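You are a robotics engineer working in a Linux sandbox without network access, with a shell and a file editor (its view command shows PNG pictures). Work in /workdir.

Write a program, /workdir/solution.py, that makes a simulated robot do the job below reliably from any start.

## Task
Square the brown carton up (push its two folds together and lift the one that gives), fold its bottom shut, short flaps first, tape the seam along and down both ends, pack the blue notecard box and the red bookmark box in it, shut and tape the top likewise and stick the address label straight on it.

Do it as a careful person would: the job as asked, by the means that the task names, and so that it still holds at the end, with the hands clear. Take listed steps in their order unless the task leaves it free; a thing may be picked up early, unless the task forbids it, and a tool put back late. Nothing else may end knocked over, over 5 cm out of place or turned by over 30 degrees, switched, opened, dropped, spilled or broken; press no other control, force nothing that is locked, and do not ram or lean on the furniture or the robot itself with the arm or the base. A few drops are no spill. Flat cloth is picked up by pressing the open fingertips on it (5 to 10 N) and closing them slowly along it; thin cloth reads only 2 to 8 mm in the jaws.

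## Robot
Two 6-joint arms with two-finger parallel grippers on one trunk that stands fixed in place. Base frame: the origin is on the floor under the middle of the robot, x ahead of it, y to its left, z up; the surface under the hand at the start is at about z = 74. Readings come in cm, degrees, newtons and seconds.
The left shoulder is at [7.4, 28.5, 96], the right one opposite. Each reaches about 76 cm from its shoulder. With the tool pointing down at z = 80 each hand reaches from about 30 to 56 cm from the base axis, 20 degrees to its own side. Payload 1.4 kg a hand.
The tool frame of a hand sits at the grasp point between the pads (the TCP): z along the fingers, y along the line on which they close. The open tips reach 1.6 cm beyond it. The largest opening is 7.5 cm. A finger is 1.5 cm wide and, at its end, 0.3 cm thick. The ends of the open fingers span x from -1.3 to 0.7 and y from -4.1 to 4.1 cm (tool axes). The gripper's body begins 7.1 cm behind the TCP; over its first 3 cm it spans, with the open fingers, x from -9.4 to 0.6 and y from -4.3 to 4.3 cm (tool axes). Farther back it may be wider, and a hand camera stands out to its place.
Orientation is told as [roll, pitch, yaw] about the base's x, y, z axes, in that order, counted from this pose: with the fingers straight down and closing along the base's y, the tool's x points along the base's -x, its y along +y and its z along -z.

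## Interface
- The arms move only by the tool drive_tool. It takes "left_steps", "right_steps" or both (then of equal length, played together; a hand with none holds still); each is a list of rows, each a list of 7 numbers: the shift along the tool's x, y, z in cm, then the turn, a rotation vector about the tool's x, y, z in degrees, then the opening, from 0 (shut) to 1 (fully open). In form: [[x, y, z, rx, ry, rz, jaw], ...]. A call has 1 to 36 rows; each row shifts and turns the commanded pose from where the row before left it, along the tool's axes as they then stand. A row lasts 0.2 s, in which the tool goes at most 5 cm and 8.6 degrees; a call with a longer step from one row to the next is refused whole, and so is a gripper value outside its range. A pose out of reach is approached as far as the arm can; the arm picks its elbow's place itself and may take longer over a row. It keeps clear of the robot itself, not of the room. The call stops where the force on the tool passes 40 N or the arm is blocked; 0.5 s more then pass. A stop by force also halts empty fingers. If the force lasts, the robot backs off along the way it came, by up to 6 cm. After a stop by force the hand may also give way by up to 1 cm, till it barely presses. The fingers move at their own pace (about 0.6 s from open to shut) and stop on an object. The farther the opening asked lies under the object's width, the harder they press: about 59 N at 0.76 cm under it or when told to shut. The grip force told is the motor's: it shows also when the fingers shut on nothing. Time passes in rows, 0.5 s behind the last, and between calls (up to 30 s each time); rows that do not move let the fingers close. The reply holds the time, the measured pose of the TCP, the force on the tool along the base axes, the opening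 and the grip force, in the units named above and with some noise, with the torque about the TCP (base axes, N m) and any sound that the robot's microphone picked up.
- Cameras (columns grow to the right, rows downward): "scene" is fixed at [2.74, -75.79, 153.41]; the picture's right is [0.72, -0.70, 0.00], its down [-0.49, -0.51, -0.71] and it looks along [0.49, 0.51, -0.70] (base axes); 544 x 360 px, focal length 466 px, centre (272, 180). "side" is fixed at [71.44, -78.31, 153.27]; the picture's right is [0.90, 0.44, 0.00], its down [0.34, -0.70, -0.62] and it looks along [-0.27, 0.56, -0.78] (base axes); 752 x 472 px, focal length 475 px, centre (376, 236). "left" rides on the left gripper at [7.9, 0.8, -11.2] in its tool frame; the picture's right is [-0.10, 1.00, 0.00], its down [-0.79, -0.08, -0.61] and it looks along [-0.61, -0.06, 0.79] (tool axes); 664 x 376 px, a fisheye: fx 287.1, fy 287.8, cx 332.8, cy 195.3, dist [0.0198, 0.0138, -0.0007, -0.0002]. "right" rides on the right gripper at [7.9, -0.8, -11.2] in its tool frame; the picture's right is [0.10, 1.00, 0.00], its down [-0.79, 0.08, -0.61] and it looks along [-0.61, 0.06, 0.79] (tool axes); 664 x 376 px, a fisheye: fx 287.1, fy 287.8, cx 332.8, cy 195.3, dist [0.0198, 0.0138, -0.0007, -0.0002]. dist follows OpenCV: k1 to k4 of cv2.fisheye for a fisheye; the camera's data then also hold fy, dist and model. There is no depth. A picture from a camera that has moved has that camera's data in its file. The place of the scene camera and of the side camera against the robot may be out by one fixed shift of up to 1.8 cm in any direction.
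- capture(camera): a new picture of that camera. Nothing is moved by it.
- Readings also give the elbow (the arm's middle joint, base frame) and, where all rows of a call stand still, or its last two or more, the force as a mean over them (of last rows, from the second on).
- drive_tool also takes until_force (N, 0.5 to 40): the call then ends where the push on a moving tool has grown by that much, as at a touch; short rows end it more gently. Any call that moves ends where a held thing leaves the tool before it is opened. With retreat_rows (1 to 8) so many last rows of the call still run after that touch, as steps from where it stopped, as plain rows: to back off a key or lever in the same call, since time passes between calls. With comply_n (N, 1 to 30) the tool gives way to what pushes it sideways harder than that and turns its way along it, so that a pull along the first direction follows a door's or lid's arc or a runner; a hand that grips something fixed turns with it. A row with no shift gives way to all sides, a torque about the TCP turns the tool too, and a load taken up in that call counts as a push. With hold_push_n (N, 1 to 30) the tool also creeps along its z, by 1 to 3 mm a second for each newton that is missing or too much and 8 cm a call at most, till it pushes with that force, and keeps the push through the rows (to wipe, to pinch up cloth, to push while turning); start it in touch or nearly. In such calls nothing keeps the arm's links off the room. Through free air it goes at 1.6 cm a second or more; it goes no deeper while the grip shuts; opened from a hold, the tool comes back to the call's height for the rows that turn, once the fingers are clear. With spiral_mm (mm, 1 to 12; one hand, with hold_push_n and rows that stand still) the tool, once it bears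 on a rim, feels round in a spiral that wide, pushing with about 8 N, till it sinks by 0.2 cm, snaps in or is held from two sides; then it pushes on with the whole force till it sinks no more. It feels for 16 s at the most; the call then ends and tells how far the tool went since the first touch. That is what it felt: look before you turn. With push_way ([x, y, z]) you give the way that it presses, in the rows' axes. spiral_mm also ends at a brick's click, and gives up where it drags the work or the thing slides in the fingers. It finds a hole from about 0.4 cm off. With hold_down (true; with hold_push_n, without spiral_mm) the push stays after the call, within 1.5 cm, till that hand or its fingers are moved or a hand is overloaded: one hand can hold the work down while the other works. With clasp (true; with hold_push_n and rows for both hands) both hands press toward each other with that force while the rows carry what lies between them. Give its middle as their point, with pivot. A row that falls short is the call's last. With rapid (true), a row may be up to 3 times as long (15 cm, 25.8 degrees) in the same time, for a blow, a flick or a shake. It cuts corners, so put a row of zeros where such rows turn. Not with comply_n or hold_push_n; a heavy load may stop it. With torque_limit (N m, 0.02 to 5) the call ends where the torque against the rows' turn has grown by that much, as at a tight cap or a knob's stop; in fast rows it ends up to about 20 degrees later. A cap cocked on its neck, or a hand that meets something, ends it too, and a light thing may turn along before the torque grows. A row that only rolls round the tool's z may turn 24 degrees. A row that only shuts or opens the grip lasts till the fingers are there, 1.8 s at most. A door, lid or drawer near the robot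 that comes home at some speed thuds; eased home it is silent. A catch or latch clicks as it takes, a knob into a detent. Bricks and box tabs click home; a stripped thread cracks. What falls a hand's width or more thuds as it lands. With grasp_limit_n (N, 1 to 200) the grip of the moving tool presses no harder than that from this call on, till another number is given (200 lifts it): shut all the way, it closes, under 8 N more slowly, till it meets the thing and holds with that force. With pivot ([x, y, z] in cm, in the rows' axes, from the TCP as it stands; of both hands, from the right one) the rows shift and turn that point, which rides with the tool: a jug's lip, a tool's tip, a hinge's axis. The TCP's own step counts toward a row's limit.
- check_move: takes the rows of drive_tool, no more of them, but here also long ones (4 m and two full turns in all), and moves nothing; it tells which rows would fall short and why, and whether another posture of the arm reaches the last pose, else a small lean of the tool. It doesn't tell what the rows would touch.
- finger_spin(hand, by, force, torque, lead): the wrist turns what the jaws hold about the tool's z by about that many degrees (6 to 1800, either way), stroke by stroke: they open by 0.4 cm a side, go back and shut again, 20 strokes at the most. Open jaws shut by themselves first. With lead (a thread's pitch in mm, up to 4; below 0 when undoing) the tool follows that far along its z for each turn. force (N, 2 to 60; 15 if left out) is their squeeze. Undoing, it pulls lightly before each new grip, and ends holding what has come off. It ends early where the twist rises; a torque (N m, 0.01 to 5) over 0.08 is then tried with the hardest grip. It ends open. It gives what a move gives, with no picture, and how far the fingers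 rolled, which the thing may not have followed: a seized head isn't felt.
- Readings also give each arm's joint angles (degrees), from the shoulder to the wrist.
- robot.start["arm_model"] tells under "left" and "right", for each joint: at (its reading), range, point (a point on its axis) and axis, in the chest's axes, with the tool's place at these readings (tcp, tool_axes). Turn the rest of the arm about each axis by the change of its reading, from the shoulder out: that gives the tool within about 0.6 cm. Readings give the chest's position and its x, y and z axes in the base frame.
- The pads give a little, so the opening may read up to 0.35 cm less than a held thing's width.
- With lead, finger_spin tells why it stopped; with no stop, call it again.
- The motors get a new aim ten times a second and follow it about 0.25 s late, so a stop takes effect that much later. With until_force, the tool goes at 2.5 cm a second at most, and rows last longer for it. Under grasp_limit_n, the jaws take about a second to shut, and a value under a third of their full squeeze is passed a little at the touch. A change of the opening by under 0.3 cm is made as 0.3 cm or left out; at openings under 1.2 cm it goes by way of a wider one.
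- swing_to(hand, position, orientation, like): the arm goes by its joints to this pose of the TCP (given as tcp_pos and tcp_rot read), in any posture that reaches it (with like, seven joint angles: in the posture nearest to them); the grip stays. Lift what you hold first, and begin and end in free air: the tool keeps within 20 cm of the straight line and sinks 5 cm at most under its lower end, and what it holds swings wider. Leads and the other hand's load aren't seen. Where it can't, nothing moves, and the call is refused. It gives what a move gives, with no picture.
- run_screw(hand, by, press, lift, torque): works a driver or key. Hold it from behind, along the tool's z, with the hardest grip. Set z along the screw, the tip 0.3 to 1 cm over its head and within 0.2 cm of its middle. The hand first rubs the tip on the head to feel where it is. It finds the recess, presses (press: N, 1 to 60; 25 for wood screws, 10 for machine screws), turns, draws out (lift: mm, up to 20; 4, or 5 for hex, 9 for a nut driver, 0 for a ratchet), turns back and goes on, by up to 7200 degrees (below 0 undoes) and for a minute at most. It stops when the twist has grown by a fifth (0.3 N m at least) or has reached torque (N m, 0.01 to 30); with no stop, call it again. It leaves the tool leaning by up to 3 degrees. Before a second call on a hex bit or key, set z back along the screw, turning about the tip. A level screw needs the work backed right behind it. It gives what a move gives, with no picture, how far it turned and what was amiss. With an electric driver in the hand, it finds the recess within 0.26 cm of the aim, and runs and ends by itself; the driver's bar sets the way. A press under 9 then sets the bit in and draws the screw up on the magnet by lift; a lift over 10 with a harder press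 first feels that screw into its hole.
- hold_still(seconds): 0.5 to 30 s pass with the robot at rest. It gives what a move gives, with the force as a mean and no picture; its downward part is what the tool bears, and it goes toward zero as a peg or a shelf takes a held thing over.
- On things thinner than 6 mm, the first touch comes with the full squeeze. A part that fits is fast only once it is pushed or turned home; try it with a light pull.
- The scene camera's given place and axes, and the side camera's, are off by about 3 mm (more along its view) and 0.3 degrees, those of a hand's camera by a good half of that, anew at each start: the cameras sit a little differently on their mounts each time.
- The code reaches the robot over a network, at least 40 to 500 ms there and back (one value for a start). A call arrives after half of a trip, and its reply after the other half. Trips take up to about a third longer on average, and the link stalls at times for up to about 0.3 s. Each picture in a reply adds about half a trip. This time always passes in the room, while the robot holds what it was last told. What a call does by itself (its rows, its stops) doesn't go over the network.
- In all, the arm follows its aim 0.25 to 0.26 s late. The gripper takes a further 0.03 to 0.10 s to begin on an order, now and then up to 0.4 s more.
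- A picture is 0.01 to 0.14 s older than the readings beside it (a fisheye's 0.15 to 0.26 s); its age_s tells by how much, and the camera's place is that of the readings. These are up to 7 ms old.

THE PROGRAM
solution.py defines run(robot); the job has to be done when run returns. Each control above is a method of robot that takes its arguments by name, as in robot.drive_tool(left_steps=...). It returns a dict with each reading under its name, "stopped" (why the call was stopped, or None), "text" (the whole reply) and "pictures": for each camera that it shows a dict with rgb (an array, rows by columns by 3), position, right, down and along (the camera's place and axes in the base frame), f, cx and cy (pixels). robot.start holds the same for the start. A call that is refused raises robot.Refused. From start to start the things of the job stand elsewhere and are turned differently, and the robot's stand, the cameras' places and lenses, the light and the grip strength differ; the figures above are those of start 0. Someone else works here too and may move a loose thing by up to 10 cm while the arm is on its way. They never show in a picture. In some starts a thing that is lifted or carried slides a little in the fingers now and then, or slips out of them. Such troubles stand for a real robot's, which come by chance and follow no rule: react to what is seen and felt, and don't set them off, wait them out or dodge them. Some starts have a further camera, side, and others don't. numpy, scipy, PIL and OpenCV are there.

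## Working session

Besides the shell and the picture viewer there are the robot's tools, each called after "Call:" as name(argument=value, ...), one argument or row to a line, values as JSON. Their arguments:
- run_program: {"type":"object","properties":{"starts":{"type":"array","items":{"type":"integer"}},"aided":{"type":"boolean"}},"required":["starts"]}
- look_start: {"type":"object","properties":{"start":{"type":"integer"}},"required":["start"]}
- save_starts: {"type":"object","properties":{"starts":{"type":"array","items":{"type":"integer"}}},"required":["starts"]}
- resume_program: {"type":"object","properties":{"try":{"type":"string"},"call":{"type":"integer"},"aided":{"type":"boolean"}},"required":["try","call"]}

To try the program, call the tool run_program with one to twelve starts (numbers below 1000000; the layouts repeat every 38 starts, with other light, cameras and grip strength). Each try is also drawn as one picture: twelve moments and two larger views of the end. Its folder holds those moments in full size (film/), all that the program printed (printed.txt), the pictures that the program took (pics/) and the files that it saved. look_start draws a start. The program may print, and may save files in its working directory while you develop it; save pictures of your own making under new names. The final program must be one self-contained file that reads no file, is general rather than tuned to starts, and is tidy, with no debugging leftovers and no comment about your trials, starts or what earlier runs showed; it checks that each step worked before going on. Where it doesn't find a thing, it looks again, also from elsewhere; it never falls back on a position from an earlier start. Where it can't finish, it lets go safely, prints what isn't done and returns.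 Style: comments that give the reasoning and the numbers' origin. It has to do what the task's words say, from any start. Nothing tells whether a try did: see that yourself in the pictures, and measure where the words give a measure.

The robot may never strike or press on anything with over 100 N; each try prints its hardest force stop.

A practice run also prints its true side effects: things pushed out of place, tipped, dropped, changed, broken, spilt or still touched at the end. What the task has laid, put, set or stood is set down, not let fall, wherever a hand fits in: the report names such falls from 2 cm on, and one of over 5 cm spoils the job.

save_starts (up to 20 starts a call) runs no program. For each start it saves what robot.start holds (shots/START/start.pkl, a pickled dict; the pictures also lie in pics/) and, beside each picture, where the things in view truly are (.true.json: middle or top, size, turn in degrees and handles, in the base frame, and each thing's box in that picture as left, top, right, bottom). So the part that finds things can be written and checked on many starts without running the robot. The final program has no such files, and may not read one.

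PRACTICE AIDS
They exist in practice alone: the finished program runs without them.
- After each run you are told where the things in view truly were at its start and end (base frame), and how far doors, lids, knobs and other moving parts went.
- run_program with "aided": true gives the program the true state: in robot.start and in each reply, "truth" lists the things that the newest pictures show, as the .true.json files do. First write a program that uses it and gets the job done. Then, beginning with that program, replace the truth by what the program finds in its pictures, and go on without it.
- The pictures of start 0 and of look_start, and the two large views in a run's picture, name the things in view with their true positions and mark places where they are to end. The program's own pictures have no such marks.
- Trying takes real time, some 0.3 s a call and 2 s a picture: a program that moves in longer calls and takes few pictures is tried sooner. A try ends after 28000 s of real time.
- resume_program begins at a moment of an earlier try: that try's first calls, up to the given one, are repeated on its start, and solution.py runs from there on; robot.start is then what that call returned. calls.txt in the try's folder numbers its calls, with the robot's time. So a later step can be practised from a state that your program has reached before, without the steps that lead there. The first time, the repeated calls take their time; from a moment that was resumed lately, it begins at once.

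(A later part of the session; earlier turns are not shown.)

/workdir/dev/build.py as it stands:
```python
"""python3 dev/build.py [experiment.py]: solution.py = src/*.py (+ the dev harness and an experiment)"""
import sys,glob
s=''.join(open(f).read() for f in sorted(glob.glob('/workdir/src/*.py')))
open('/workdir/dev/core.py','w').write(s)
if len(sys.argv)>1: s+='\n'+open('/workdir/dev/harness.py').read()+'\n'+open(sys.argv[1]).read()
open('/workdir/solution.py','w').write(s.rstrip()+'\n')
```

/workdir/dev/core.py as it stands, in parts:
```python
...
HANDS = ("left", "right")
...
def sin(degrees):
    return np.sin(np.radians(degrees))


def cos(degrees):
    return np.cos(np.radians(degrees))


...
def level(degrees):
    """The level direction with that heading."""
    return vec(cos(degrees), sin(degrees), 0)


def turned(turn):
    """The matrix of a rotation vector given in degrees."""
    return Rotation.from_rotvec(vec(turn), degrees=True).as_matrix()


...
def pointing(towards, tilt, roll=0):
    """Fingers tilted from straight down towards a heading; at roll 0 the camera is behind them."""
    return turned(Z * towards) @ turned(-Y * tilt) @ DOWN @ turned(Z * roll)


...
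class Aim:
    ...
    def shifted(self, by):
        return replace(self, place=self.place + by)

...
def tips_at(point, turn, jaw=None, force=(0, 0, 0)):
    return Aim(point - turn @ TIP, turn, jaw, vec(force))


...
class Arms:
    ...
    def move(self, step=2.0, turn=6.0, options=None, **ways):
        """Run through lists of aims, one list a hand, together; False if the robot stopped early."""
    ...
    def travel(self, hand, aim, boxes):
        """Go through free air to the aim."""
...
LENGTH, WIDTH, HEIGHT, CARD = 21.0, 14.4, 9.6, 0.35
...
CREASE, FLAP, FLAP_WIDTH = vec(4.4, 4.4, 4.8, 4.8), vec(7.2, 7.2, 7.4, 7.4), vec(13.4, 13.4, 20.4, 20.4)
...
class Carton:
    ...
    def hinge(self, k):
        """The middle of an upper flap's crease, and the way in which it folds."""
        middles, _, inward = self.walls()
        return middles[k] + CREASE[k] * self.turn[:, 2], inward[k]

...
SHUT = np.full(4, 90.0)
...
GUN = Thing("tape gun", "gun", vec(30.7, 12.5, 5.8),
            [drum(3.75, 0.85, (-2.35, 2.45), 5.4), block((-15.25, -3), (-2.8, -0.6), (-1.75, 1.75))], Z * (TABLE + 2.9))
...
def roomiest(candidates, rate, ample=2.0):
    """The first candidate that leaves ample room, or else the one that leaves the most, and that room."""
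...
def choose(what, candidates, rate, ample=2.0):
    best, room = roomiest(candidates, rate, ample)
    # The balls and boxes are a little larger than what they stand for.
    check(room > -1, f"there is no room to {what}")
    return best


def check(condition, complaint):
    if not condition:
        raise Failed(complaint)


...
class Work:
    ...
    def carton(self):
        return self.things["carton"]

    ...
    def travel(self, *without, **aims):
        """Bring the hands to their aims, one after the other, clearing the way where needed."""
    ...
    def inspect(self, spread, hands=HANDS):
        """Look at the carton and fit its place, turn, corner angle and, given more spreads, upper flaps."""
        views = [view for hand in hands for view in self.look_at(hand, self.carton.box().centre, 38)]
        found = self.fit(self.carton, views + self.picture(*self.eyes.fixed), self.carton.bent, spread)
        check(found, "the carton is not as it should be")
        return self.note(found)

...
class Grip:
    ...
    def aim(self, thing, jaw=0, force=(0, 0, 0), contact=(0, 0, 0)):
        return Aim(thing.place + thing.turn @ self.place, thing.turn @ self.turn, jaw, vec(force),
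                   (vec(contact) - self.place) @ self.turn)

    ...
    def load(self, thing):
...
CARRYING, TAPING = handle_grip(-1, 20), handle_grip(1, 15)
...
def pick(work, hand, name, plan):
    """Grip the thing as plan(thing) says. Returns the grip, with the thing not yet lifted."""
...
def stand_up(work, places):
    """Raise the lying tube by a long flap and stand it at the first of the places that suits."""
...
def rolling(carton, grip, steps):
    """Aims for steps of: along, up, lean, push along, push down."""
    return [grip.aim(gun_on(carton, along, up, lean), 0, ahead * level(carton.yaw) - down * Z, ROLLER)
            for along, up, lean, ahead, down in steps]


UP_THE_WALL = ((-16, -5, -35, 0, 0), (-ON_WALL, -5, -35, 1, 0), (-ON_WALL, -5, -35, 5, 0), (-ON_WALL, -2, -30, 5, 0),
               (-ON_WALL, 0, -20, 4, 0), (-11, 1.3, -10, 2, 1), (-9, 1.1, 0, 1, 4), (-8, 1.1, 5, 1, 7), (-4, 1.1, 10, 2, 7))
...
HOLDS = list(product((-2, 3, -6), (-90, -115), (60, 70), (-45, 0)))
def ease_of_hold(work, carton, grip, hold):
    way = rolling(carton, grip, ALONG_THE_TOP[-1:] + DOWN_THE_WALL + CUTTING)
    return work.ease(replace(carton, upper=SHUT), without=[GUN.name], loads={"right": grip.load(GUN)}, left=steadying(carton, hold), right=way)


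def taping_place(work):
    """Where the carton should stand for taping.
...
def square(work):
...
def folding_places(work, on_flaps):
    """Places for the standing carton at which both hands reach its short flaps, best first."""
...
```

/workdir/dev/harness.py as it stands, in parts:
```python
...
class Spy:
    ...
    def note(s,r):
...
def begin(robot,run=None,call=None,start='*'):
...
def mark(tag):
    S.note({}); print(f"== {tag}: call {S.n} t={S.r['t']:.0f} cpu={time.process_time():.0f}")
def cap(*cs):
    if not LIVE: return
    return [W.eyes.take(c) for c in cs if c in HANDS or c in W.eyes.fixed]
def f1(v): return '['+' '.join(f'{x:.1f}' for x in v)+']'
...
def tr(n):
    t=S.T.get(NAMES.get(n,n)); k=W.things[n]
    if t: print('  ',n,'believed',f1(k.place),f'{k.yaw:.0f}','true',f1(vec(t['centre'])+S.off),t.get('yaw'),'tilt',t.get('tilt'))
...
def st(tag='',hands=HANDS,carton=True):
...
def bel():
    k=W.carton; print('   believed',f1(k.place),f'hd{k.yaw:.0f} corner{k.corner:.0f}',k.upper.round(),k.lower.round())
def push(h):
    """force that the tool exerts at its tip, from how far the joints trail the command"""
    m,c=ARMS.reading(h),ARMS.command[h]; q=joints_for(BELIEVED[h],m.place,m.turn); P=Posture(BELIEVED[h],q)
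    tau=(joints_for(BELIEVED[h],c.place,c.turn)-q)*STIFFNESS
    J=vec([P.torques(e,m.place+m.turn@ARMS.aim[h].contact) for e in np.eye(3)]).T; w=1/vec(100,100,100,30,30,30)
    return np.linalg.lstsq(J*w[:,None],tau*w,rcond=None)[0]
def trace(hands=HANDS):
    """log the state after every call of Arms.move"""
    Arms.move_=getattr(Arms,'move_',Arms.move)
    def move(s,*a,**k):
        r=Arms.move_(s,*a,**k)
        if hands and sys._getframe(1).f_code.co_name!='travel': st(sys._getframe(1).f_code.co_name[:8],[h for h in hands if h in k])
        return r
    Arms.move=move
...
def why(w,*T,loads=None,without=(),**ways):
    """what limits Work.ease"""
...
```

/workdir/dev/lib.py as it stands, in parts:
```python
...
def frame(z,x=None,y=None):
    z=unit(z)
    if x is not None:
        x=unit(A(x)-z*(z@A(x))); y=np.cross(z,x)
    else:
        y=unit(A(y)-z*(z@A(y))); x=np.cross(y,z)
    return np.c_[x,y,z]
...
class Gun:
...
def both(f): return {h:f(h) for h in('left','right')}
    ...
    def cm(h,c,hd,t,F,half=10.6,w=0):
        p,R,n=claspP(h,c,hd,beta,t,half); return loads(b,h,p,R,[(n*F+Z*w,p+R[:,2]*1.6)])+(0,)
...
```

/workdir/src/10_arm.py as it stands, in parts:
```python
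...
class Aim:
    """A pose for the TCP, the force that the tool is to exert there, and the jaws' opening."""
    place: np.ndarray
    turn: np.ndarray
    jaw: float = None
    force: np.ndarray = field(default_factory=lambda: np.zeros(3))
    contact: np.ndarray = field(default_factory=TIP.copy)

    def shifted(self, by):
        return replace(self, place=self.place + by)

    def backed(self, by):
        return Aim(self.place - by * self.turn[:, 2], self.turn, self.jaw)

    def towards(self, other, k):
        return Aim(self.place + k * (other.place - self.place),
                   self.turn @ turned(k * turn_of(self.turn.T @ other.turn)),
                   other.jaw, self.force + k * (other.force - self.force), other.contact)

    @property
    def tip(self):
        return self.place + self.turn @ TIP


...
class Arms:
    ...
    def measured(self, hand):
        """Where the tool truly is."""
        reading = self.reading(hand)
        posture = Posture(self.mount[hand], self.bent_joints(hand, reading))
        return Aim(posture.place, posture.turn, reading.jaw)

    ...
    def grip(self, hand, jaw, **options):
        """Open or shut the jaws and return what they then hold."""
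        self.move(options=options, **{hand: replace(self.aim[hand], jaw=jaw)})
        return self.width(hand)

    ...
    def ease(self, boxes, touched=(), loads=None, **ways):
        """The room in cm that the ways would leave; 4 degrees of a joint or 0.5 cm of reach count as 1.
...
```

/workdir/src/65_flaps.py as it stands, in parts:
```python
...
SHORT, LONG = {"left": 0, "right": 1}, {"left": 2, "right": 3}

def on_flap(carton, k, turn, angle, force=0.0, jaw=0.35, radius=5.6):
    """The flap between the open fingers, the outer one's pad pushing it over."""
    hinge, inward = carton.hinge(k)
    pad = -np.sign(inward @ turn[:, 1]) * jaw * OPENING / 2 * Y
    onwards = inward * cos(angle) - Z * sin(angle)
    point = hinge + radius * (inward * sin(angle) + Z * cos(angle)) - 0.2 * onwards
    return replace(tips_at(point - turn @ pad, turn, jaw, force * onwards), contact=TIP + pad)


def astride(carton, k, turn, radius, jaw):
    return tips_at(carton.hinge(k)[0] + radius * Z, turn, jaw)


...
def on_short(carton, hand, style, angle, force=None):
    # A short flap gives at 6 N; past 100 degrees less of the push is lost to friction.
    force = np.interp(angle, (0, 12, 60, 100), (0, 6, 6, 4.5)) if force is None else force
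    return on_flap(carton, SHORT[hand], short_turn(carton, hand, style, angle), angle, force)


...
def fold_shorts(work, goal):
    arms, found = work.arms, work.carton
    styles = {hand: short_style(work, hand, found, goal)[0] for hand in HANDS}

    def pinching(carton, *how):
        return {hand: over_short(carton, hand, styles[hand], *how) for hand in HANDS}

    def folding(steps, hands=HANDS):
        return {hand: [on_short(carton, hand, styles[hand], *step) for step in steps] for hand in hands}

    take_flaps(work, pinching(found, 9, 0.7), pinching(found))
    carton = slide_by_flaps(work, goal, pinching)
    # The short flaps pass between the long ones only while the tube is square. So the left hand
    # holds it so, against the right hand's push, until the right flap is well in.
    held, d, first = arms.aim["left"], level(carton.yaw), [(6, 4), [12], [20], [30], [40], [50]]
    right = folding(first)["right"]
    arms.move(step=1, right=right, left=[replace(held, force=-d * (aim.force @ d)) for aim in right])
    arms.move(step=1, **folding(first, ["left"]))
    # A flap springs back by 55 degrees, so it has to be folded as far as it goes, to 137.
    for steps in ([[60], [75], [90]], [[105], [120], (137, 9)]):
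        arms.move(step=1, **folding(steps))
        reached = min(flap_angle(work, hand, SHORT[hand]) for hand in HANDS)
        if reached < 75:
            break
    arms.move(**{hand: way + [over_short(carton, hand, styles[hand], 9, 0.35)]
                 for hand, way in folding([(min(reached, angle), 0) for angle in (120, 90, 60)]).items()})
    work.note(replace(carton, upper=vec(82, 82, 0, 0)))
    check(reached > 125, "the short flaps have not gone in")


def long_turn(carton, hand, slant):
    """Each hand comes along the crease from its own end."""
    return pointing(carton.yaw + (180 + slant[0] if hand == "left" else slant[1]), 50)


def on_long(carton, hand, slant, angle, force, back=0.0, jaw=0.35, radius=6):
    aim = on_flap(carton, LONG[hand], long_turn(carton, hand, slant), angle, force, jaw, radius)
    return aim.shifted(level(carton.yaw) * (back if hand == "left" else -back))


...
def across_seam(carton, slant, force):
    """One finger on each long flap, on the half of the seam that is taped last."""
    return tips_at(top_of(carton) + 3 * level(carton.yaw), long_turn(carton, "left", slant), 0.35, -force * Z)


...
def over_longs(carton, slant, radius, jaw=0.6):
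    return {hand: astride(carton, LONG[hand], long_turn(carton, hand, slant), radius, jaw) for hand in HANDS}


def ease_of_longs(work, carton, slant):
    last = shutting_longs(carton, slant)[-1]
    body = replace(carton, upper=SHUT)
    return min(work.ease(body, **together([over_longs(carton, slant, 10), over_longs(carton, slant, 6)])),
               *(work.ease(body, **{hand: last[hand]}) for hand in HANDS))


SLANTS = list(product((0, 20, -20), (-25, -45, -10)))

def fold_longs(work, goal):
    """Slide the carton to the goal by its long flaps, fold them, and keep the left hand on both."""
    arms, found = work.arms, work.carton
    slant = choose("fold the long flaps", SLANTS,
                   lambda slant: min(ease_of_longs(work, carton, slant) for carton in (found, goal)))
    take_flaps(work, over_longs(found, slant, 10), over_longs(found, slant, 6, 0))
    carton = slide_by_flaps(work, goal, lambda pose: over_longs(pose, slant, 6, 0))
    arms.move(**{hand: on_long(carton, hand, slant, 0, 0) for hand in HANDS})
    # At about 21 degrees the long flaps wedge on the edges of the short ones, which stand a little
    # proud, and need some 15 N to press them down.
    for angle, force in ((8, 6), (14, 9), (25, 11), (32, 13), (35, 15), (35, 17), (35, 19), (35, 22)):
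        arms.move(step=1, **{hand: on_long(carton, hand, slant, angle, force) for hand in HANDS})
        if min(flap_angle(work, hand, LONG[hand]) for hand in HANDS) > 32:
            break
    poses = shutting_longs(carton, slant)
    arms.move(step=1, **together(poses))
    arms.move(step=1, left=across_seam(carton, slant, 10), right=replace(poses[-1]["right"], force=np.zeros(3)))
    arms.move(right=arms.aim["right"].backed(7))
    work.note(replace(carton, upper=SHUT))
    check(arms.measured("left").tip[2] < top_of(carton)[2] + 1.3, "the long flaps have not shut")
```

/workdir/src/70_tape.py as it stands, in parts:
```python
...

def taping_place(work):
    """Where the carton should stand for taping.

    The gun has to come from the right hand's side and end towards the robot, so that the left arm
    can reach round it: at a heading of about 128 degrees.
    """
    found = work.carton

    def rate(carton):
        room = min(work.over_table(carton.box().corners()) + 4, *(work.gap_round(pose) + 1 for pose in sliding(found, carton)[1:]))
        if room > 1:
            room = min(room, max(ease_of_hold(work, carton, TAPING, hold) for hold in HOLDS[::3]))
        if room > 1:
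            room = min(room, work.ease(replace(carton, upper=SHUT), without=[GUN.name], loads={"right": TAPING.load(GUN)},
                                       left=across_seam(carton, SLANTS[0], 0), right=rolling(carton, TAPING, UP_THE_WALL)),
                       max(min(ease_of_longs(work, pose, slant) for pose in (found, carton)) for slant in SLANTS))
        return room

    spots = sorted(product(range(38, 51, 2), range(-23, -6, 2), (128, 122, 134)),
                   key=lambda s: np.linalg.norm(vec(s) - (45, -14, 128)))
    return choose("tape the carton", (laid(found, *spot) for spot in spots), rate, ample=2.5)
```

```bash
cd /workdir; cat $(ls -d runs/* | tail -1)/log.txt | cut -c1-220
```

```text
{'left': (25, 20), 'right': (25, 0)}
#163 run c[42.1 -13.9 86.2] hd121 dz-0.00 th90 sh89 B:-7,0,0,-8 T:-1,0,1,-0 L e[-0.6 0.7 -0.5] F[3.2 -5.0 0.6] w0.2 R e[0.2 0.3 0.0] F[-2.9 3.9 0.3] w0.2
#164 run c[42.4 -14.6 86.5] hd120 dz-0.03 th90 sh89 B:-6,19,0,-8 T:-1,0,1,-0 L e[-0.4 0.1 -0.5] F[3.3 -5.1 1.1] w0.2 R e[0.0 0.5 -0.1] F[-3.1 4.1 -0.2] w2.7
#165 run c[42.3 -14.6 86.5] hd120 dz-0.03 th90 sh90 B:-6,32,0,-8 T:-1,0,1,-0 L e[-0.4 0.1 -0.5] F[3.1 -4.9 1.1] w0.2 R e[-0.1 0.4 -0.4] F[-3.2 4.1 -0.6] w2.7
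#166 run c[42.3 -14.6 86.5] hd120 dz-0.03 th90 sh90 B:-6,42,0,-8 T:-1,0,1,-0 L e[-0.4 0.2 -0.6] F[2.8 -4.5 1.2] w0.2 R e[-0.1 0.1 -0.4] F[-3.0 4.1 -1.3] w2.7
#167 run c[42.1 -14.6 86.6] hd119 dz-0.03 th90 sh90 B:-6,50,0,-8 T:-1,0,1,-0 L e[-0.5 0.3 -0.5] F[2.7 -4.1 1.0] w0.2 R e[-0.1 -0.1 -0.4] F[-2.6 4.1 -2.5] w2.7
#168 run c[42.0 -14.6 86.2] hd119 dz0.00 th90 sh91 B:-8,58,0,-8 T:-1,0,1,-0 L e[-0.4 0.2 -0.5] F[2.2 -3.3 1.1] w0.2 R e[-0.2 -0.3 -0.6] F[-2.2 3.7 -2.8] w2.7
#169 run c[42.0 -14.6 86.2] hd119 dz0.00 th90 sh91 B:-8,69,0,-8 T:-1,0,1,-0 L e[-0.3 0.2 -0.5] F[1.7 -2.6 1.1] w0.2 R e[-0.3 -0.3 -0.7] F[-1.8 2.9 -2.9] w2.7
#172 run c[42.2 -14.8 86.1] hd119 dz0.00 th90 sh91 B:-8,70,0,-8 T:-1,0,1,-0 L e[-0.3 -0.0 -0.5] F[2.7 -4.1 1.3] w0.2
#173 run c[42.6 -15.6 86.7] hd119 dz0.06 th90 sh89 B:9,77,0,-8 T:-1,0,1,-0 L e[0.9 -1.6 0.5] F[1.1 -2.5 0.4] w2.7
#174 run c[44.1 -18.4 86.1] hd119 dz0.00 th90 sh84 B:1,38,0,-8 T:-1,0,1,-0 L e[1.2 -2.3 0.9] F[0.1 -1.0 -0.4] w2.7
#175 run c[44.4 -19.1 86.1] hd120 dz0.00 th90 sh81 B:2,38,0,-8 T:-1,0,1,-0 L e[1.1 -2.3 0.5] F[-0.0 -0.5 -0.7] w2.7
#176 run c[44.5 -19.3 86.1] hd120 dz0.00 th90 sh81 B:2,38,0,-8 T:-1,0,1,-0 L e[0.8 -1.8 -0.2] F[-0.1 -0.5 -0.7] w2.7
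#177 run c[44.5 -19.4 86.1] hd120 dz0.00 th90 sh81 B:2,38,0,-8 T:-1,0,1,-0 L e[0.3 -1.3 -1.1] F[-0.2 -0.1 -0.3] w2.7
#178 run c[44.5 -19.4 86.1] hd120 dz0.00 th90 sh81 B:-0,38,0,-8 T:-1,0,1,-0 L e[0.1 -0.8 -1.1] F[-0.0 -0.3 -1.5] w2.7
#179 run c[44.5 -19.3 86.2] hd120 dz-0.00 th90 sh81 B:-2,38,0,-8 T:-1,0,1,0 L e[-0.2 -0.2 -1.4] F[-0.4 0.3 -1.7] w2.7 R e[-1.7 0.3 -1.5] F[0.0 -0.4 -0.1] w2.6
#180 run c[44.5 -19.3 86.1] hd120 dz0.00 th90 sh81 B:-3,38,0,-8 T:-1,0,1,0 L e[-0.3 0.1 0.1] F[0.6 -0.1 -5.6] w2.6 R e[-1.0 -0.3 -1.4] F[0.1 -0.3 -0.5] w2.6
#181 run c[44.5 -19.3 86.1] hd120 dz0.00 th90 sh81 B:-4,38,0,-8 T:-1,0,1,0 L e[-0.3 -0.2 1.6] F[1.5 -0.2 -9.1] w2.6 R e[-0.5 -0.7 -1.3] F[0.1 -0.4 -0.2] w2.6
```

```bash
cd /workdir
python3 - <<'E'
p='src/65_flaps.py'; s=open(p).read()
a=s.index('    # The short flaps pass between the long ones'); b=s.index('    # A flap springs back by 55')
s=s[:a]+'''    # The short flaps pass between the long ones only while the tube is square. So the jaws open
    # under load, lest it spring back, and the left hand holds on until the right flap is well in.
    held = {hand: replace(arms.aim[hand], force=5.5 * carton.hinge(SHORT[hand])[1]) for hand in HANDS}
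    arms.move(step=1, **held)
    first = [[8], [16], [25]]
    arms.move(step=1, **folding(first, ["right"]))
    arms.move(step=1, **folding(first, ["left"]))
'''+s[b:]
s=s.replace("for steps in ([[60], [75], [90]],","for steps in ([[35], [45], [60], [75], [90]],")
s=s.replace('''    force = np.interp(angle, (0, 12, 60, 100), (0, 6, 6, 4.5)) if force is None else force''','''    force = np.interp(angle, (60, 100), (5.5, 4.5)) if force is None else force''').replace("A short flap gives at 6 N","A short flap gives at 5.5 N").replace("radius=5.6","radius=5.3")
open(p,'w').write(s)
E
cat > x/e.py <<'E'
def run(robot):
    w=begin(robot,57,139); trace()
    stand_up(w,folding_places(w,True)); g=w.carton; print('>',f1(w.carton.place),round(w.carton.yaw)); w.inspect((1,1,4,12)); bel(); st(); mark('stood')
    fold_shorts(w,g); w.inspect((1,1,4,3,8,8,3,3)); bel(); st(); mark('shorts')
    g=taping_place(w); print('>',f1(g.place),round(g.yaw)); fold_longs(w,g); cap('scene'); bel(); st(); mark('longs')
E
python3 dev/build.py x/e.py; python3 dev/mock.py 18; cat lg
```

```text
18 ok 36c 359r 8p 2s look=1.2/0s > [42.0 -14.0 86.2] 120 > [42.0 -15.0 86.2] 128
#!/bin/bash
d=$(ls -d /workdir/runs/* | tail -1); [ -n "$1" ] && d=$(ls -d /workdir/runs/$(printf %03d $1)_*)
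cat $d/log.txt
```

Call:
resume_program(
  try="057_start18",
  call=139,
  aided=true,
)

```text
start 18: the program crashed; ended at 361 s after 44 calls; force stops 0; side effects: order carton front bottom is still touched; picture: runs/060_start18/film.png
truly, at the start (base frame, cm): brown carton middle [45.7, -18.2, 74.2], turned 1.0 degrees; blue notecard box middle [44.0, 5.3, 75.6], turned -154.0 degrees; brown carton inside top [45.8, -22.4, 81.6], turned 1.0 degrees; red bookmark box middle [40.8, 20.9, 75.3], turned 110.0 degrees; address label middle [59.3, 10.5, 81.5], turned -69.0 degrees; brown carton left wall middle [42.4, -18.3, 74.8], turned to 2.0 degrees (shut 90.0, open 0.0); brown carton left top flap middle [42.3, -10.2, 74.8], turned to 0.0 degrees (shut 90.0, open 0.0); brown carton left bottom flap middle [42.6, -26.4, 74.8], turned to 0.0 degrees (shut 90.0, open 0.0); brown carton front top flap middle [45.5, -9.7, 74.2], turned to 0.0 degrees (shut 90.0, open 0.0); brown carton front bottom flap middle [45.9, -26.7, 74.2], turned to 0.0 degrees (shut 90.0, open 0.0); label feeder middle [62.5, 11.8, 77.7], turned -69.0 degrees; brown carton back top flap middle [60.0, -9.4, 75.1], turned to 0.0 degrees (shut 90.0, open 0.0); brown carton back wall middle [60.2, -17.9, 75.1], turned to 178.0 degrees (shut 90.0, open 0.0); brown carton back bottom flap middle [60.3, -26.4, 75.1], turned to 0.0 degrees (shut 90.0, open 0.0); brown carton right top flap middle [63.3, -9.8, 74.4], turned to -0.0 degrees (shut 90.0, open 0.0); red tape gun middle [49.5, -47.6, 76.9], turned 10.0 degrees
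truly, at the end (base frame, cm): brown carton middle [34.1, -15.6, 86.1], turned -62.0 degrees; blue notecard box middle [52.6, 28.5, 75.6], turned -180.0 degrees; brown carton inside top [40.7, -12.2, 90.4], turned -62.0 degrees; red bookmark box middle [40.8, 20.9, 75.3], turned 110.0 degrees; address label middle [59.3, 10.5, 81.5], turned -69.0 degrees; brown carton front bottom flap middle [34.1, -15.6, 94.7], turned to 0.3 degrees (shut 90.0, open 0.0); brown carton back bottom flap middle [48.1, -9.0, 94.6], turned to -10.7 degrees (shut 90.0, open 0.0); brown carton right bottom flap middle [44.2, -18.6, 91.3], turned to 79.0 degrees (shut 90.0, open 0.0); brown carton left bottom flap middle [37.4, -6.3, 91.2], turned to 79.5 degrees (shut 90.0, open 0.0); brown carton back wall middle [47.5, -9.3, 86.1], turned to 92.7 degrees (shut 90.0, open 0.0); brown carton right wall middle [45.8, -21.9, 86.1], turned to 87.3 degrees (shut 90.0, open 0.0); brown carton left wall middle [35.9, -3.0, 86.1], turned to 87.3 degrees (shut 90.0, open 0.0); brown carton front top flap middle [34.1, -15.6, 77.6], turned to 0.3 degrees (shut 90.0, open 0.0); brown carton back top flap middle [47.5, -9.3, 77.6], turned to 0.0 degrees (shut 90.0, open 0.0); brown carton left top flap middle [35.9, -3.0, 78.0], turned to 0.3 degrees (shut 90.0, open 0.0); brown carton right top flap middle [45.8, -21.9, 78.0], turned to -0.0 degrees (shut 90.0, open 0.0)
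truly, parts that move: brown carton left wall turns from 90 (shut) to 0 (open) degrees: 2 at the start, 2 to 89.5 on the way, 87.3 at the end; brown carton left top flap turns from 90 (shut) to 0 (open) degrees: 0 at the start, 0 to 0.3 on the way, 0.3 at the end; brown carton left bottom flap turns from 90 (shut) to 0 (open) degrees: 0 at the start, -7.1 to 142.7 on the way, 79.5 at the end; brown carton front top flap turns from 90 (shut) to 0 (open) degrees: 0 at the start, 0 to 1.6 on the way, 0.3 at the end; brown carton front bottom flap turns from 90 (shut) to 0 (open) degrees: 0 at the start, 0 to 2.2 on the way, 0.3 at the end; brown carton back top flap turns from 90 (shut) to 0 (open) degrees: 0 at the start, 0 to 0.6 on the way, 0 at the end; brown carton back wall turns from 90 (shut) to 0 (open) degrees: 178 at the start, 90.5 to 178 on the way, 92.7 at the end; brown carton back bottom flap turns from 90 (shut) to 0 (open) degrees: 0 at the start, -28.9 to 0.5 on the way, -10.7 at the end
Traceback (most recent call last):
  File "solution.py", line 1887, in run
    g=taping_place(w); print('>',f1(g.place),round(g.yaw)); fold_longs(w,g); cap('scene'); bel(); st(); mark('longs')
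                                                            ~~~~~~~~~~^^^^^
  File "solution.py", line 1655, in fold_longs
    take_flaps(work, over_longs(found, slant, 10), over_longs(found, slant, 6, 0))
    ~~~~~~~~~~^^^^^^^^^^^^^^^^^^^^^^^^^^^^^^^^^^^^^^^^^^^^^^^^^^^^^^^^^^^^^^^^^^^^
  File "solution.py", line 1565, in take_flaps
    check(all(0.05 < work.arms.width(hand) < 1 for hand in HANDS), "the fingers have missed a flap")
    ~~~~~^^^^^^^^^^^^^^^^^^^^^^^^^^^^^^^^^^^^^^^^^^^^^^^^^^^^^^^^^^^^^^^^^^^^^^^^^^^^^^^^^^^^^^^^^^^
  File "solution.py", line 960, in check
    raise Failed(complaint)
<run_path>.Failed: the fingers have missed a flap
```

```bash
cd /workdir; cat $(ls -d runs/* | tail -1)/log.txt | cut -c1-220
```

```text
#142 stand_up c[42.5 -8.3 81.5] hd99 dz0.00 th0 sh78 B:0,-0,0,0 T:0,-0,0,0 L e[0.1 0.0 -0.0] F[-0.4 0.1 0.2] w3.8
#143 grip c[42.1 -8.4 81.6] hd96 dz-0.06 th2 sh59 B:0,-0,0,-29 T:0,-0,1,0 L e[0.7 -1.1 2.6] F[-2.4 2.2 -1.5] w0.3
#144 stand_up c[41.6 -13.6 87.9] hd120 dz-0.03 th85 sh71 B:0,-0,0,-12 T:0,-0,1,0 L e[0.0 0.1 0.1] F[0.1 -0.6 0.7] w0.2
#145 stand_up c[41.9 -14.0 86.9] hd120 dz-0.06 th89 sh70 B:0,-0,0,-8 T:0,-0,2,0 L e[0.4 -0.1 1.2] F[0.4 -1.3 -0.8] w0.2
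#146 grip c[42.0 -14.3 86.1] hd120 dz0.00 th90 sh70 B:0,-0,0,-8 T:0,0,2,0 L e[0.1 0.0 0.1] F[-0.0 -0.2 -0.2] w3.8
#147 stand_up c[42.0 -14.3 86.1] hd120 dz0.00 th90 sh70 B:0,-0,0,-8 T:0,0,2,0 L e[0.3 -0.3 -0.1] F[-1.0 1.4 1.0] w3.8
> [42.0 -14.0 86.2] 120
   believed [42.0 -14.2 86.2] hd121 corner110 [0. 0. 0. 0.] [0. 0. 0. 0.]
#156  c[42.0 -14.3 86.1] hd120 dz0.00 th90 sh70 B:0,-0,0,-8 T:0,0,2,0 L e[0.2 -0.2 -0.4] F[-0.9 0.5 1.3] w3.8 R e[-0.2 0.1 -0.2] F[-0.1 -0.1 0.6] w1.0
== stood: call 156 t=303 cpu=1
#159 take_fla c[42.0 -14.3 86.1] hd120 dz0.00 th90 sh70 B:0,-0,0,-8 T:0,0,2,0 L e[0.1 -0.3 -0.3] F[-0.4 0.4 1.2] w5.2 R e[-0.0 0.5 -0.1] F[0.0 -0.7 0.4] w5.3
#160 take_fla c[42.0 -14.3 86.2] hd122 dz0.00 th90 sh70 B:-7,2,0,-8 T:0,0,1,0 L e[-0.3 0.6 -0.5] F[0.4 -0.8 0.6] w0.2 R e[0.2 -0.1 -0.0] F[-0.5 0.4 0.4] w0.2
#161 take_fla c[42.0 -14.3 86.2] hd122 dz0.00 th90 sh70 B:-7,1,0,-8 T:0,0,1,0 L e[-0.3 0.6 -0.5] F[0.4 -0.8 0.6] w0.2 R e[0.2 -0.1 -0.0] F[-0.5 0.4 0.4] w0.2
#162 slide_by c[42.1 -13.9 86.3] hd121 dz-0.02 th90 sh89 B:-6,-0,0,-8 T:0,0,1,0 L e[-0.6 0.7 -0.5] F[0.8 -0.8 0.6] w0.2 R e[0.3 0.2 0.3] F[-0.2 0.0 -0.5] w0.2
#163 fold_sho c[42.1 -14.1 86.2] hd121 dz-0.00 th90 sh89 B:-7,1,0,-8 T:0,0,1,0 L e[-0.7 0.5 -0.5] F[3.5 -5.2 0.6] w0.2 R e[0.2 0.2 0.1] F[-3.1 4.5 0.1] w0.2
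#164 fold_sho c[42.1 -14.1 86.2] hd120 dz-0.00 th90 sh90 B:-7,28,0,-8 T:0,0,1,0 R e[0.1 0.1 -0.2] F[-2.9 4.2 -1.4] w2.7
#165 fold_sho c[41.8 -13.8 86.1] hd118 dz0.00 th90 sh88 B:23,28,0,-8 T:0,0,1,0 L e[-0.6 0.7 -0.4] F[3.1 -5.0 -2.2] w2.7
#166 fold_sho c[41.9 -13.8 86.1] hd118 dz0.00 th90 sh88 B:108,95,0,-8 T:0,0,1,0 L e[-0.7 0.9 -1.1] F[0.2 -0.6 -3.6] w2.7 R e[0.1 -0.1 -0.3] F[-0.5 0.0 -3.3] w2.7
#167 fold_sho c[41.9 -13.8 86.1] hd118 dz0.00 th90 sh88 B:143,144,2,-8 T:0,0,0,0 L e[-0.3 0.7 0.1] F[-2.3 4.5 -8.1] w2.6 R e[0.4 -0.7 -0.1] F[3.1 -3.9 -6.4] w2.6
#168 fold_sho c[41.9 -13.8 86.1] hd118 dz0.00 th90 sh87 B:85,79,1,-8 T:0,0,0,1 L e[0.1 -0.1 -0.5] F[-0.4 0.3 1.4] w2.7 R e[0.0 0.3 -0.0] F[-0.1 -0.5 0.2] w2.7
   believed [41.8 -13.7 86.2] hd118 corner93 [86. 80. -0. -9.] [0. 0. 0. 0.]
#178  c[41.9 -13.8 86.1] hd118 dz0.00 th90 sh87 B:85,79,1,-8 T:0,0,0,1 L e[-0.1 -0.0 -0.1] F[0.2 0.0 1.6] w2.7 R e[0.1 0.4 -0.1] F[-0.4 -0.9 1.1] w2.7
== shorts: call 178 t=348 cpu=3
> [42.0 -15.0 86.2] 128
#181 take_fla c[41.9 -13.8 86.1] hd118 dz0.00 th90 sh87 B:85,79,1,-9 T:0,0,0,0 L e[0.1 -0.1 0.3] F[-0.1 -0.1 -0.3] w4.5 R e[0.7 0.5 0.8] F[-1.2 -1.2 -0.4] w4.5
#182 take_fla c[41.4 -12.6 86.1] hd118 dz0.00 th90 sh87 B:80,79,0,-11 T:0,-0,0,0 L e[-0.1 -0.1 0.1] F[0.2 0.1 -0.2] w0.2 R e[0.5 0.7 0.9] F[-0.7 -1.2 -0.8] w0.0
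#183 take_fla c[41.4 -12.6 86.1] hd118 dz0.00 th90 sh87 B:80,79,0,-11 T:0,-0,0,0 L e[-0.1 -0.1 0.1] F[0.2 0.0 -0.2] w0.2 R e[0.5 0.7 0.8] F[-0.7 -1.2 -0.7] w0.0
```

```bash
cd /workdir; python3 - <<'E'
p='src/65_flaps.py'; s=open(p).read()
s=s.replace('''    return tips_at(carton.hinge(k)[0] + radius * Z, turn, jaw)
''','''    hinge, inward = carton.hinge(k)
    return tips_at(hinge + radius * (inward * sin(carton.upper[k]) + Z * cos(carton.upper[k])), turn, jaw)
''')
a=s.index('def fold_longs'); b=s.index('    # At about 21 degrees')
s=s[:a]+'''def fold_longs(work):
    """Fold the long flaps and keep the left hand on both."""
    arms, carton = work.arms, work.carton
    slant = choose("fold the long flaps", SLANTS, partial(ease_of_longs, work, carton))
    work.travel(**over_longs(carton, slant, 9.5))
    arms.move(step=1.5, **over_longs(carton, slant, 6))
    arms.move(**{hand: on_long(carton, hand, slant, carton.upper[LONG[hand]], 0) for hand in HANDS})
'''+s[b:]
s=s.replace("over_longs(carton, slant, 10), ","over_longs(carton, slant, 9.5), ")
open(p,'w').write(s)
E
cat > x/e.py <<'E'
def run(robot):
    w=begin(robot,60,178); trace(); c=w.carton
    print([(h,round(ease_of_hold(w,c,TAPING,h),1)) for h in HOLDS])
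    print(why(w,replace(c,upper=SHUT),without=[GUN.name],loads={"right": TAPING.load(GUN)},left=across_seam(c, SLANTS[0], 0), right=rolling(c, TAPING, UP_THE_WALL)))
    fold_longs(w); cap('scene'); bel(); st(); mark('longs')
    g=pick(w,'right',GUN.name,lambda t:TAPING); tr(GUN.name); mark('gun')
    w.arms.move(step=1,right=w.arms.aim['right'].shifted(4*Z)); cap('right','scene'); mark('lifted')
E
python3 dev/build.py x/e.py; python3 dev/mock.py 18 -v | head -3;  python3 dev/mock.py 18
```

```text
[((-2, -90, 60, -45), np.float64(-1.8)), ((-2, -90, 60, 0), np.float64(-1.8)), ((-2, -90, 70, -45), np.float64(-1.2)), ((-2, -90, 70, 0), np.float64(-1.6)), ((-2, -115, 60, -45), np.float64(-5.4)), ((-2, -115, 60, 0), np.float64(-5.4)), ((-2, -115, 70, -45), np.float64(-5.4)), ((-2, -115, 70, 0), np.float64(-5.4)), ((3, -90, 60, -45), np.float64(0.1)), ((3, -90, 60, 0), np.float64(-0.7)), ((3, -90, 70, -45), np.float64(0.5)), ((3, -90, 70, 0), np.float64(-1.0)), ((3, -115, 60, -45), np.float64(-5.4)), ((3, -115, 60, 0), np.float64(-5.4)), ((3, -115, 70, -45), np.float64(-5.4)), ((3, -115, 70, 0), np.float64(-1.3)), ((-6, -90, 60, -45), np.float64(-3.4)), ((-6, -90, 60, 0), np.float64(-4.0)), ((-6, -90, 70, -45), np.float64(-5.0)), ((-6, -90, 70, 0), np.float64(-3.2)), ((-6, -115, 60, -45), np.float64(-5.4)), ((-6, -115, 60, 0), np.float64(-5.4)), ((-6, -115, 70, -45), np.float64(-5.4)), ((-6, -115, 70, 0), np.float64(-5.4))]
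rJ5=66@0:5.5 twin@8:5.5
#181 fold_lon c[41.9 -13.8 86.1] hd118 dz0.00 th90 sh87 B:85,79,1,-8 T:0,0,0,1 L e[0.0 -0.0 0.0] F[0.0 -0.0 -0.0] w4.5 R e[-0.0 -0.0 -0.0] F[0.0 -0.0 -0.0] w4.5
18 ok 14c 133r 1p 0s
```

Call:
resume_program(
  try="060_start18",
  call=178,
  aided=true,
)

```text
start 18: the program crashed; ended at 377 s after 15 calls; force stops 0; side effects: order carton back bottom is still touched; order carton front bottom is still touched; picture: runs/061_start18/film.png
truly, at the start (base frame, cm): brown carton middle [45.7, -18.2, 74.2], turned 1.0 degrees; blue notecard box middle [44.0, 5.3, 75.6], turned -154.0 degrees; brown carton inside top [45.8, -22.4, 81.6], turned 1.0 degrees; red bookmark box middle [40.8, 20.9, 75.3], turned 110.0 degrees; address label middle [59.3, 10.5, 81.5], turned -69.0 degrees; brown carton left wall middle [42.4, -18.3, 74.8], turned to 2.0 degrees (shut 90.0, open 0.0); brown carton left top flap middle [42.3, -10.2, 74.8], turned to 0.0 degrees (shut 90.0, open 0.0); brown carton left bottom flap middle [42.6, -26.4, 74.8], turned to 0.0 degrees (shut 90.0, open 0.0); brown carton front top flap middle [45.5, -9.7, 74.2], turned to 0.0 degrees (shut 90.0, open 0.0); brown carton front bottom flap middle [45.9, -26.7, 74.2], turned to 0.0 degrees (shut 90.0, open 0.0); label feeder middle [62.5, 11.8, 77.7], turned -69.0 degrees; brown carton back top flap middle [60.0, -9.4, 75.1], turned to 0.0 degrees (shut 90.0, open 0.0); brown carton back wall middle [60.2, -17.9, 75.1], turned to 178.0 degrees (shut 90.0, open 0.0); brown carton back bottom flap middle [60.3, -26.4, 75.1], turned to 0.0 degrees (shut 90.0, open 0.0); brown carton right top flap middle [63.3, -9.8, 74.4], turned to -0.0 degrees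 (shut 90.0, open 0.0); red tape gun middle [49.5, -47.6, 76.9], turned 10.0 degrees
truly, at the end (base frame, cm): brown carton middle [33.8, -13.7, 86.0], turned -104.0 degrees; blue notecard box middle [52.6, 28.5, 75.6], turned -180.0 degrees; brown carton inside top [40.6, -15.5, 90.8], turned -104.0 degrees; red bookmark box middle [40.8, 20.9, 75.3], turned 110.0 degrees; address label middle [59.3, 10.5, 81.5], turned -69.0 degrees; brown carton front bottom flap middle [33.5, -13.7, 94.5], turned to 6.3 degrees (shut 90.0, open 0.0); brown carton back bottom flap middle [47.0, -17.5, 95.7], turned to 5.8 degrees (shut 90.0, open 0.0); brown carton right bottom flap middle [38.9, -22.5, 91.7], turned to 79.7 degrees (shut 90.0, open 0.0); brown carton left bottom flap middle [42.1, -8.8, 91.7], turned to 79.3 degrees (shut 90.0, open 0.0); brown carton back wall middle [48.0, -17.8, 87.3], turned to 91.8 degrees (shut 90.0, open 0.0); brown carton right wall middle [38.3, -26.1, 86.6], turned to 88.1 degrees (shut 90.0, open 0.0); brown carton left wall middle [43.5, -5.4, 86.6], turned to 88.2 degrees (shut 90.0, open 0.0); brown carton front top flap middle [34.9, -14.0, 77.6], turned to 7.0 degrees (shut 90.0, open 0.0); brown carton back top flap middle [48.7, -18.0, 78.8], turned to 0.1 degrees (shut 90.0, open 0.0); brown carton right top flap middle [39.0, -26.3, 78.5], turned to 0.0 degrees (shut 90.0, open 0.0); brown carton left top flap middle [44.2, -5.6, 78.6], turned to 0.3 degrees (shut 90.0, open 0.0)
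truly, parts that move: brown carton left wall turns from 90 (shut) to 0 (open) degrees: 2 at the start, 2 to 89.8 on the way, 88.2 at the end; brown carton left top flap turns from 90 (shut) to 0 (open) degrees: 0 at the start, 0 to 0.3 on the way, 0.3 at the end; brown carton left bottom flap turns from 90 (shut) to 0 (open) degrees: 0 at the start, -7.1 to 142.7 on the way, 79.3 at the end; brown carton front top flap turns from 90 (shut) to 0 (open) degrees: 0 at the start, 0 to 7 on the way, 7 at the end; brown carton front bottom flap turns from 90 (shut) to 0 (open) degrees: 0 at the start, 0 to 18.4 on the way, 6.3 at the end; brown carton back top flap turns from 90 (shut) to 0 (open) degrees: 0 at the start, -0.1 to 2.2 on the way, 0.1 at the end; brown carton back wall turns from 90 (shut) to 0 (open) degrees: 178 at the start, 90.1 to 178 on the way, 91.8 at the end; brown carton back bottom flap turns from 90 (shut) to 0 (open) degrees: 0 at the start, -28.9 to 19.3 on the way, 5.8 at the end
Traceback (most recent call last):
  File "solution.py", line 1887, in run
    fold_longs(w); cap('scene'); bel(); st(); mark('longs')
    ~~~~~~~~~~^^^
  File "solution.py", line 1669, in fold_longs
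    check(arms.measured("left").tip[2] < top_of(carton)[2] + 1.3, "the long flaps have not shut")
    ~~~~~^^^^^^^^^^^^^^^^^^^^^^^^^^^^^^^^^^^^^^^^^^^^^^^^^^^^^^^^^^^^^^^^^^^^^^^^^^^^^^^^^^^^^^^^
  File "solution.py", line 960, in check
    raise Failed(complaint)
<run_path>.Failed: the long flaps have not shut
```

```bash
cd /workdir; ./lg | tail -n +3 | cut -c1-220
```

```text
#181 fold_lon c[41.9 -13.8 86.1] hd118 dz0.00 th90 sh87 B:85,79,1,-8 T:0,0,0,0 L e[0.2 -0.0 0.2] F[-0.2 -0.1 -0.2] w4.5 R e[0.3 0.5 0.0] F[-1.0 -1.6 0.9] w4.5
#182 fold_lon c[40.7 -12.0 86.1] hd105 dz0.00 th90 sh88 B:80,79,2,-7 T:0,0,0,1 L e[-0.6 -0.4 0.0] F[0.5 0.9 0.2] w2.7 R e[0.6 0.1 0.3] F[-1.2 -0.6 0.3] w2.7
#183 fold_lon c[41.3 -11.5 86.1] hd101 dz0.00 th90 sh90 B:79,80,13,15 T:0,0,0,1 L e[0.3 0.1 -0.0] F[4.7 3.0 -0.7] w2.7 R e[-0.1 0.3 -0.0] F[-5.4 -3.6 -0.4] w2.7
#184 fold_lon c[41.4 -11.6 86.1] hd101 dz0.00 th90 sh90 B:79,80,15,16 T:0,0,0,1 L e[-0.1 -0.1 -0.0] F[7.6 4.4 -2.1] w2.7 R e[0.4 0.4 -0.0] F[-9.0 -5.8 -1.0] w2.7
#185 fold_lon c[41.3 -11.8 86.1] hd99 dz0.00 th90 sh90 B:79,80,16,17 T:0,0,0,1 L e[-1.2 -0.8 0.2] F[10.2 5.5 -5.2] w2.7 R e[1.2 0.4 0.3] F[-11.8 -7.2 -3.2] w2.7
#186 fold_lon c[41.3 -11.9 86.1] hd98 dz0.00 th90 sh90 B:80,80,16,17 T:0,0,0,0 L e[-1.8 -1.1 0.4] F[12.1 5.8 -8.1] w2.7 R e[1.8 0.5 0.5] F[-13.8 -8.2 -5.0] w2.7
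#187 fold_lon c[41.3 -11.9 86.1] hd98 dz0.00 th90 sh90 B:80,80,17,18 T:0,0,0,0 L e[-2.0 -1.2 0.4] F[13.5 6.3 -9.9] w2.6 R e[2.0 0.4 0.4] F[-15.4 -8.9 -6.2] w2.7
#188 fold_lon c[41.3 -11.9 86.1] hd98 dz0.00 th90 sh90 B:80,81,17,18 T:0,0,0,0 L e[-1.9 -1.1 0.3] F[14.7 7.2 -10.9] w2.6 R e[2.0 0.3 0.3] F[-16.8 -9.5 -7.0] w2.7
#189 fold_lon c[41.3 -11.9 86.1] hd98 dz0.00 th90 sh90 B:81,81,18,19 T:0,0,0,-0 L e[-1.9 -1.1 0.3] F[16.0 8.2 -11.9] w2.6 R e[1.9 0.2 0.2] F[-18.2 -10.1 -8.0] w2.7
   #190 STOP stopped in row 3 (right hand): the arm was blocked (hand on the other arm); the commanded pose is now the measured one
#190 fold_lon c[41.5 -11.9 86.1] hd102 dz0.00 th90 sh88 B:80,80,7,7 T:0,0,0,-0 L e[0.0 0.0 0.0] F[0.0 0.0 0.0] w2.7 R e[0.0 0.0 0.0] F[0.0 0.0 0.0] w2.7
#191 fold_lon c[42.6 -12.5 86.1] hd86 dz0.00 th90 sh90 B:79,81,15,17 T:0,0,0,2 L e[-2.7 -4.3 4.6] F[5.4 2.1 -10.6] w2.7 R e[2.7 1.6 5.2] F[0.9 1.1 -14.0] w0.4
#192 fold_lon c[42.7 -12.5 86.1] hd86 dz0.00 th90 sh90 B:80,81,15,18 T:0,0,0,2 L e[-2.8 -3.9 4.6] F[6.3 0.0 -16.8] w2.8 R e[2.8 1.5 5.3] F[0.2 0.9 -9.5] w0.4
#193 fold_lon c[41.4 -15.9 86.6] hd76 dz0.00 th85 sh88 B:79,80,6,6 T:0,0,0,0 R e[2.9 2.0 2.1] F[-6.5 -6.8 0.3] w0.3
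```

```bash
cd /workdir
python3 - <<'E'
p='src/65_flaps.py'; s=open(p).read()
a=s.index('def long_turn')
s=s[:a]+'''# Ways to hold a hand at its long flap, coming along the crease from its own end: slant and tilt.
# The left hand pinches its flap, so it must not slant.
AT_LONGS = {"left": [(180, 50), (180, 35), (180, 62)], "right": list(product((0, -12, -25), (50, 35)))}


def long_turn(carton, style):
    return pointing(carton.yaw + style[0], style[1])


def top_of(carton):
    """The middle of the seam when the upper flaps are shut."""
    return carton.place + (CREASE[2] + CARD / 2) * Z


def bending_near(carton, style, angle, force=0.0, jaw=0):
    """The near long flap pinched and turned about its crease.

    The crease takes 55 N cm. With 11 N downwards along a line 5 cm inside it, the hand gives
    that moment, and the carton neither slides nor tips.
    """
    hinge, inward = carton.hinge(LONG["left"])
    swing = turned(np.cross(Z, inward) * angle)
    aim = tips_at(hinge + swing @ (4.2 * Z), swing @ long_turn(carton, style), jaw, -force * Z)
    return replace(aim, contact=(hinge + np.interp(angle, (0, 12), (0, 5)) * inward - aim.place) @ aim.turn)


def near_way(carton, style):
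    """The left hand's aims: over its flap, astride it, bending it, pushing it shut, holding both."""
    turn, k = long_turn(carton, style), LONG["left"]
    shutting = [on_flap(carton, k, turn, angle, force, radius=6).shifted(back * level(carton.yaw))
                for angle, force, back in ((45, 7, 0), (60, 7, 1), (75, 6, 2), (90, 6, 3))]
    return (astride(carton, k, turn, 9, 0.6), astride(carton, k, turn, 4.2, 0.6),
            [bending_near(carton, style, angle, 11) for angle in range(0, 41, 8)], shutting, across_seam(carton, style, 10))


def far_way(carton, style):
    """The right hand's aims: over its short flap, on it, over its long flap, pushing that shut."""
    turn, k, d = long_turn(carton, style), LONG["right"], level(carton.yaw)
    spot = top_of(carton) - 5.5 * d - 1.5 * carton.hinge(k)[1]
    steps = ((carton.upper[k], 0, 0, 0.35), (10, 7, 0, 0.35), (25, 8, 0, 0.35), (45, 8, 1, 0.35), (65, 7, 2, 0.35),
             (80, 7, 3, 0), (90, 8, 4, 0))
    shutting = [on_flap(carton, k, turn, angle, force, jaw, 5.3).shifted(-back * d) for angle, force, back, jaw in steps]
    return (tips_at(spot + 9 * Z, turn, 0), tips_at(spot - 1.3 * Z, turn, 0, -1.5 * Z),
            [astride(carton, k, turn, radius, 0.6) for radius in (9, 5.3)], shutting)


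def across_seam(carton, style, force):
    """One finger on each long flap, on the half of the seam that is taped last."""
    return tips_at(top_of(carton) + 3 * level(carton.yaw), long_turn(carton, style), 0.35, -force * Z)


def chain(*parts):
    return [aim for part in parts for aim in (part if isinstance(part, list) else [part])]


def long_style(work, carton, hand):
    way = near_way if hand == "left" else far_way
    return roomiest(AT_LONGS[hand], lambda style: work.ease(replace(carton, upper=SHUT), **{hand: chain(*way(carton, style))}))


def fold_longs(work):
    """Fold the long flaps and keep the left hand on both.

    The short flaps stand some 10 degrees proud, and a long flap would wedge on their edges. With
    one of them held down, the tube gives enough for it to pass the other.
    """
    arms, carton = work.arms, work.carton
    over, down, bending, near, holding = near_way(carton, long_style(work, carton, "left")[0])
    above, pressing_short, across, far = far_way(carton, long_style(work, carton, "right")[0])
    work.travel(left=over, right=above)
    arms.move(step=1.5, left=down)
    check(0.05 < arms.grip("left", 0) < 1, "the fingers have missed a flap")
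    arms.move(step=1.5, left=bending[0], right=pressing_short)
    arms.move(step=1, turn=3, left=bending)
    arms.move(right=[above, *across, far[0]])
    # The left hand takes up the right one's push.
    hinge = carton.hinge(LONG["left"])[0] + 4 * Z
    arms.move(step=1, right=far, left=[bending[-1].adding(-aim.force * (1, 1, 0), hinge) for aim in far])
    arms.move(step=1, left=[*near, holding])
    arms.move(right=[replace(far[-1], force=np.zeros(3)), far[-1].backed(7)])
    work.note(replace(carton, upper=SHUT))
    check(arms.measured("left").tip[2] < top_of(carton)[2] + 1.3, "the long flaps have not shut")
'''
open(p,'w').write(s)
p='src/10_arm.py'; s=open(p).read()
s=s.replace('''    """A pose for the TCP, the force that the tool is to exert there, and the jaws' opening."""''','''    """A pose for the TCP, the jaws' opening, and the force and its moment about the TCP to exert there."""''')
open(p,'w').write(s)
E
grep -n "contact" src/*.py dev/harness.py
```

```text
src/10_arm.py:144:    contact: np.ndarray = field(default_factory=TIP.copy)
src/10_arm.py:155:                   other.jaw, self.force + k * (other.force - self.force), other.contact)
src/10_arm.py:214:        torque = posture.torques(aim.force, aim.place + aim.turn @ aim.contact)
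src/50_carry.py:13:    def aim(self, thing, jaw=0, force=(0, 0, 0), contact=(0, 0, 0)):
src/50_carry.py:15:                   (vec(contact) - self.place) @ self.turn)
src/65_flaps.py:15:    return replace(tips_at(point - turn @ pad, turn, jaw, force * onwards), contact=TIP + pad)
src/65_flaps.py:57:    out = tool.place + tool.turn @ work.arms.aim[hand].contact - hinge
src/65_flaps.py:134:    return replace(aim, contact=(hinge + np.interp(angle, (0, 12), (0, 5)) * inward - aim.place) @ aim.turn)
dev/harness.py:96:    J=vec([P.torques(e,m.place+m.turn@ARMS.aim[h].contact) for e in np.eye(3)]).T; w=1/vec(100,100,100,30,30,30)
```

```bash
cd /workdir; python3 - <<'E'
p='src/10_arm.py'; s=open(p).read()
s=s.replace('''    """A pose for the TCP, the jaws' opening, and the force and its moment about the TCP to exert there."""''','''    """A pose for the TCP, the jaws' opening, and a force to exert through a point in the tool's frame."""''')
open(p,'w').write(s)
p='src/65_flaps.py'; s=open(p).read()
s=s.replace('''    return replace(aim, contact=(hinge + np.interp(angle, (0, 12), (0, 5)) * inward - aim.place) @ aim.turn)''','''    return replace(aim, contact=(hinge + 4 * Z + np.interp(angle, (0, 12), (0, 5)) * inward - aim.place) @ aim.turn)''')
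s=s.replace('''    hinge = carton.hinge(LONG["left"])[0] + 4 * Z
    arms.move(step=1, right=far, left=[bending[-1].adding(-aim.force * (1, 1, 0), hinge) for aim in far])
    arms.move(step=1, left=[*near, holding])
''','''    for aim in far: arms.move(step=1, right=aim, left=replace(bending[-1], force=-11 * Z - aim.force * (1, 1, 0)))
    for aim in [*near, holding]: arms.move(step=1, left=aim)
''').replace("    arms.move(step=1, turn=3, left=bending)\n","    for aim in bending: arms.move(step=1, turn=3, left=aim)\n")
open(p,'w').write(s)
p='src/70_tape.py'; s=open(p).read()
s=s[:s.index('def taping_place')]
open(p,'w').write(s)
E
cat > x/e.py <<'E'
def run(robot):
    w=begin(robot,60,178); trace(); c=w.carton
    print('>',[long_style(w,c,h) for h in HANDS])
    fold_longs(w); cap('scene'); bel(); st(); mark('longs')
    g=pick(w,'right',GUN.name,lambda t:TAPING); tr(GUN.name); mark('gun')
    w.arms.move(step=1,right=w.arms.aim['right'].shifted(4*Z)); cap('right','scene'); mark('lifted')
E
python3 dev/build.py x/e.py; python3 dev/mock.py 18
```

```text
18 ok 31c 209r 1p 0s > [((180, 50), np.float64(6.89324257428977)), ((-25, 50), np.float64(0.26683131008708116))]
```

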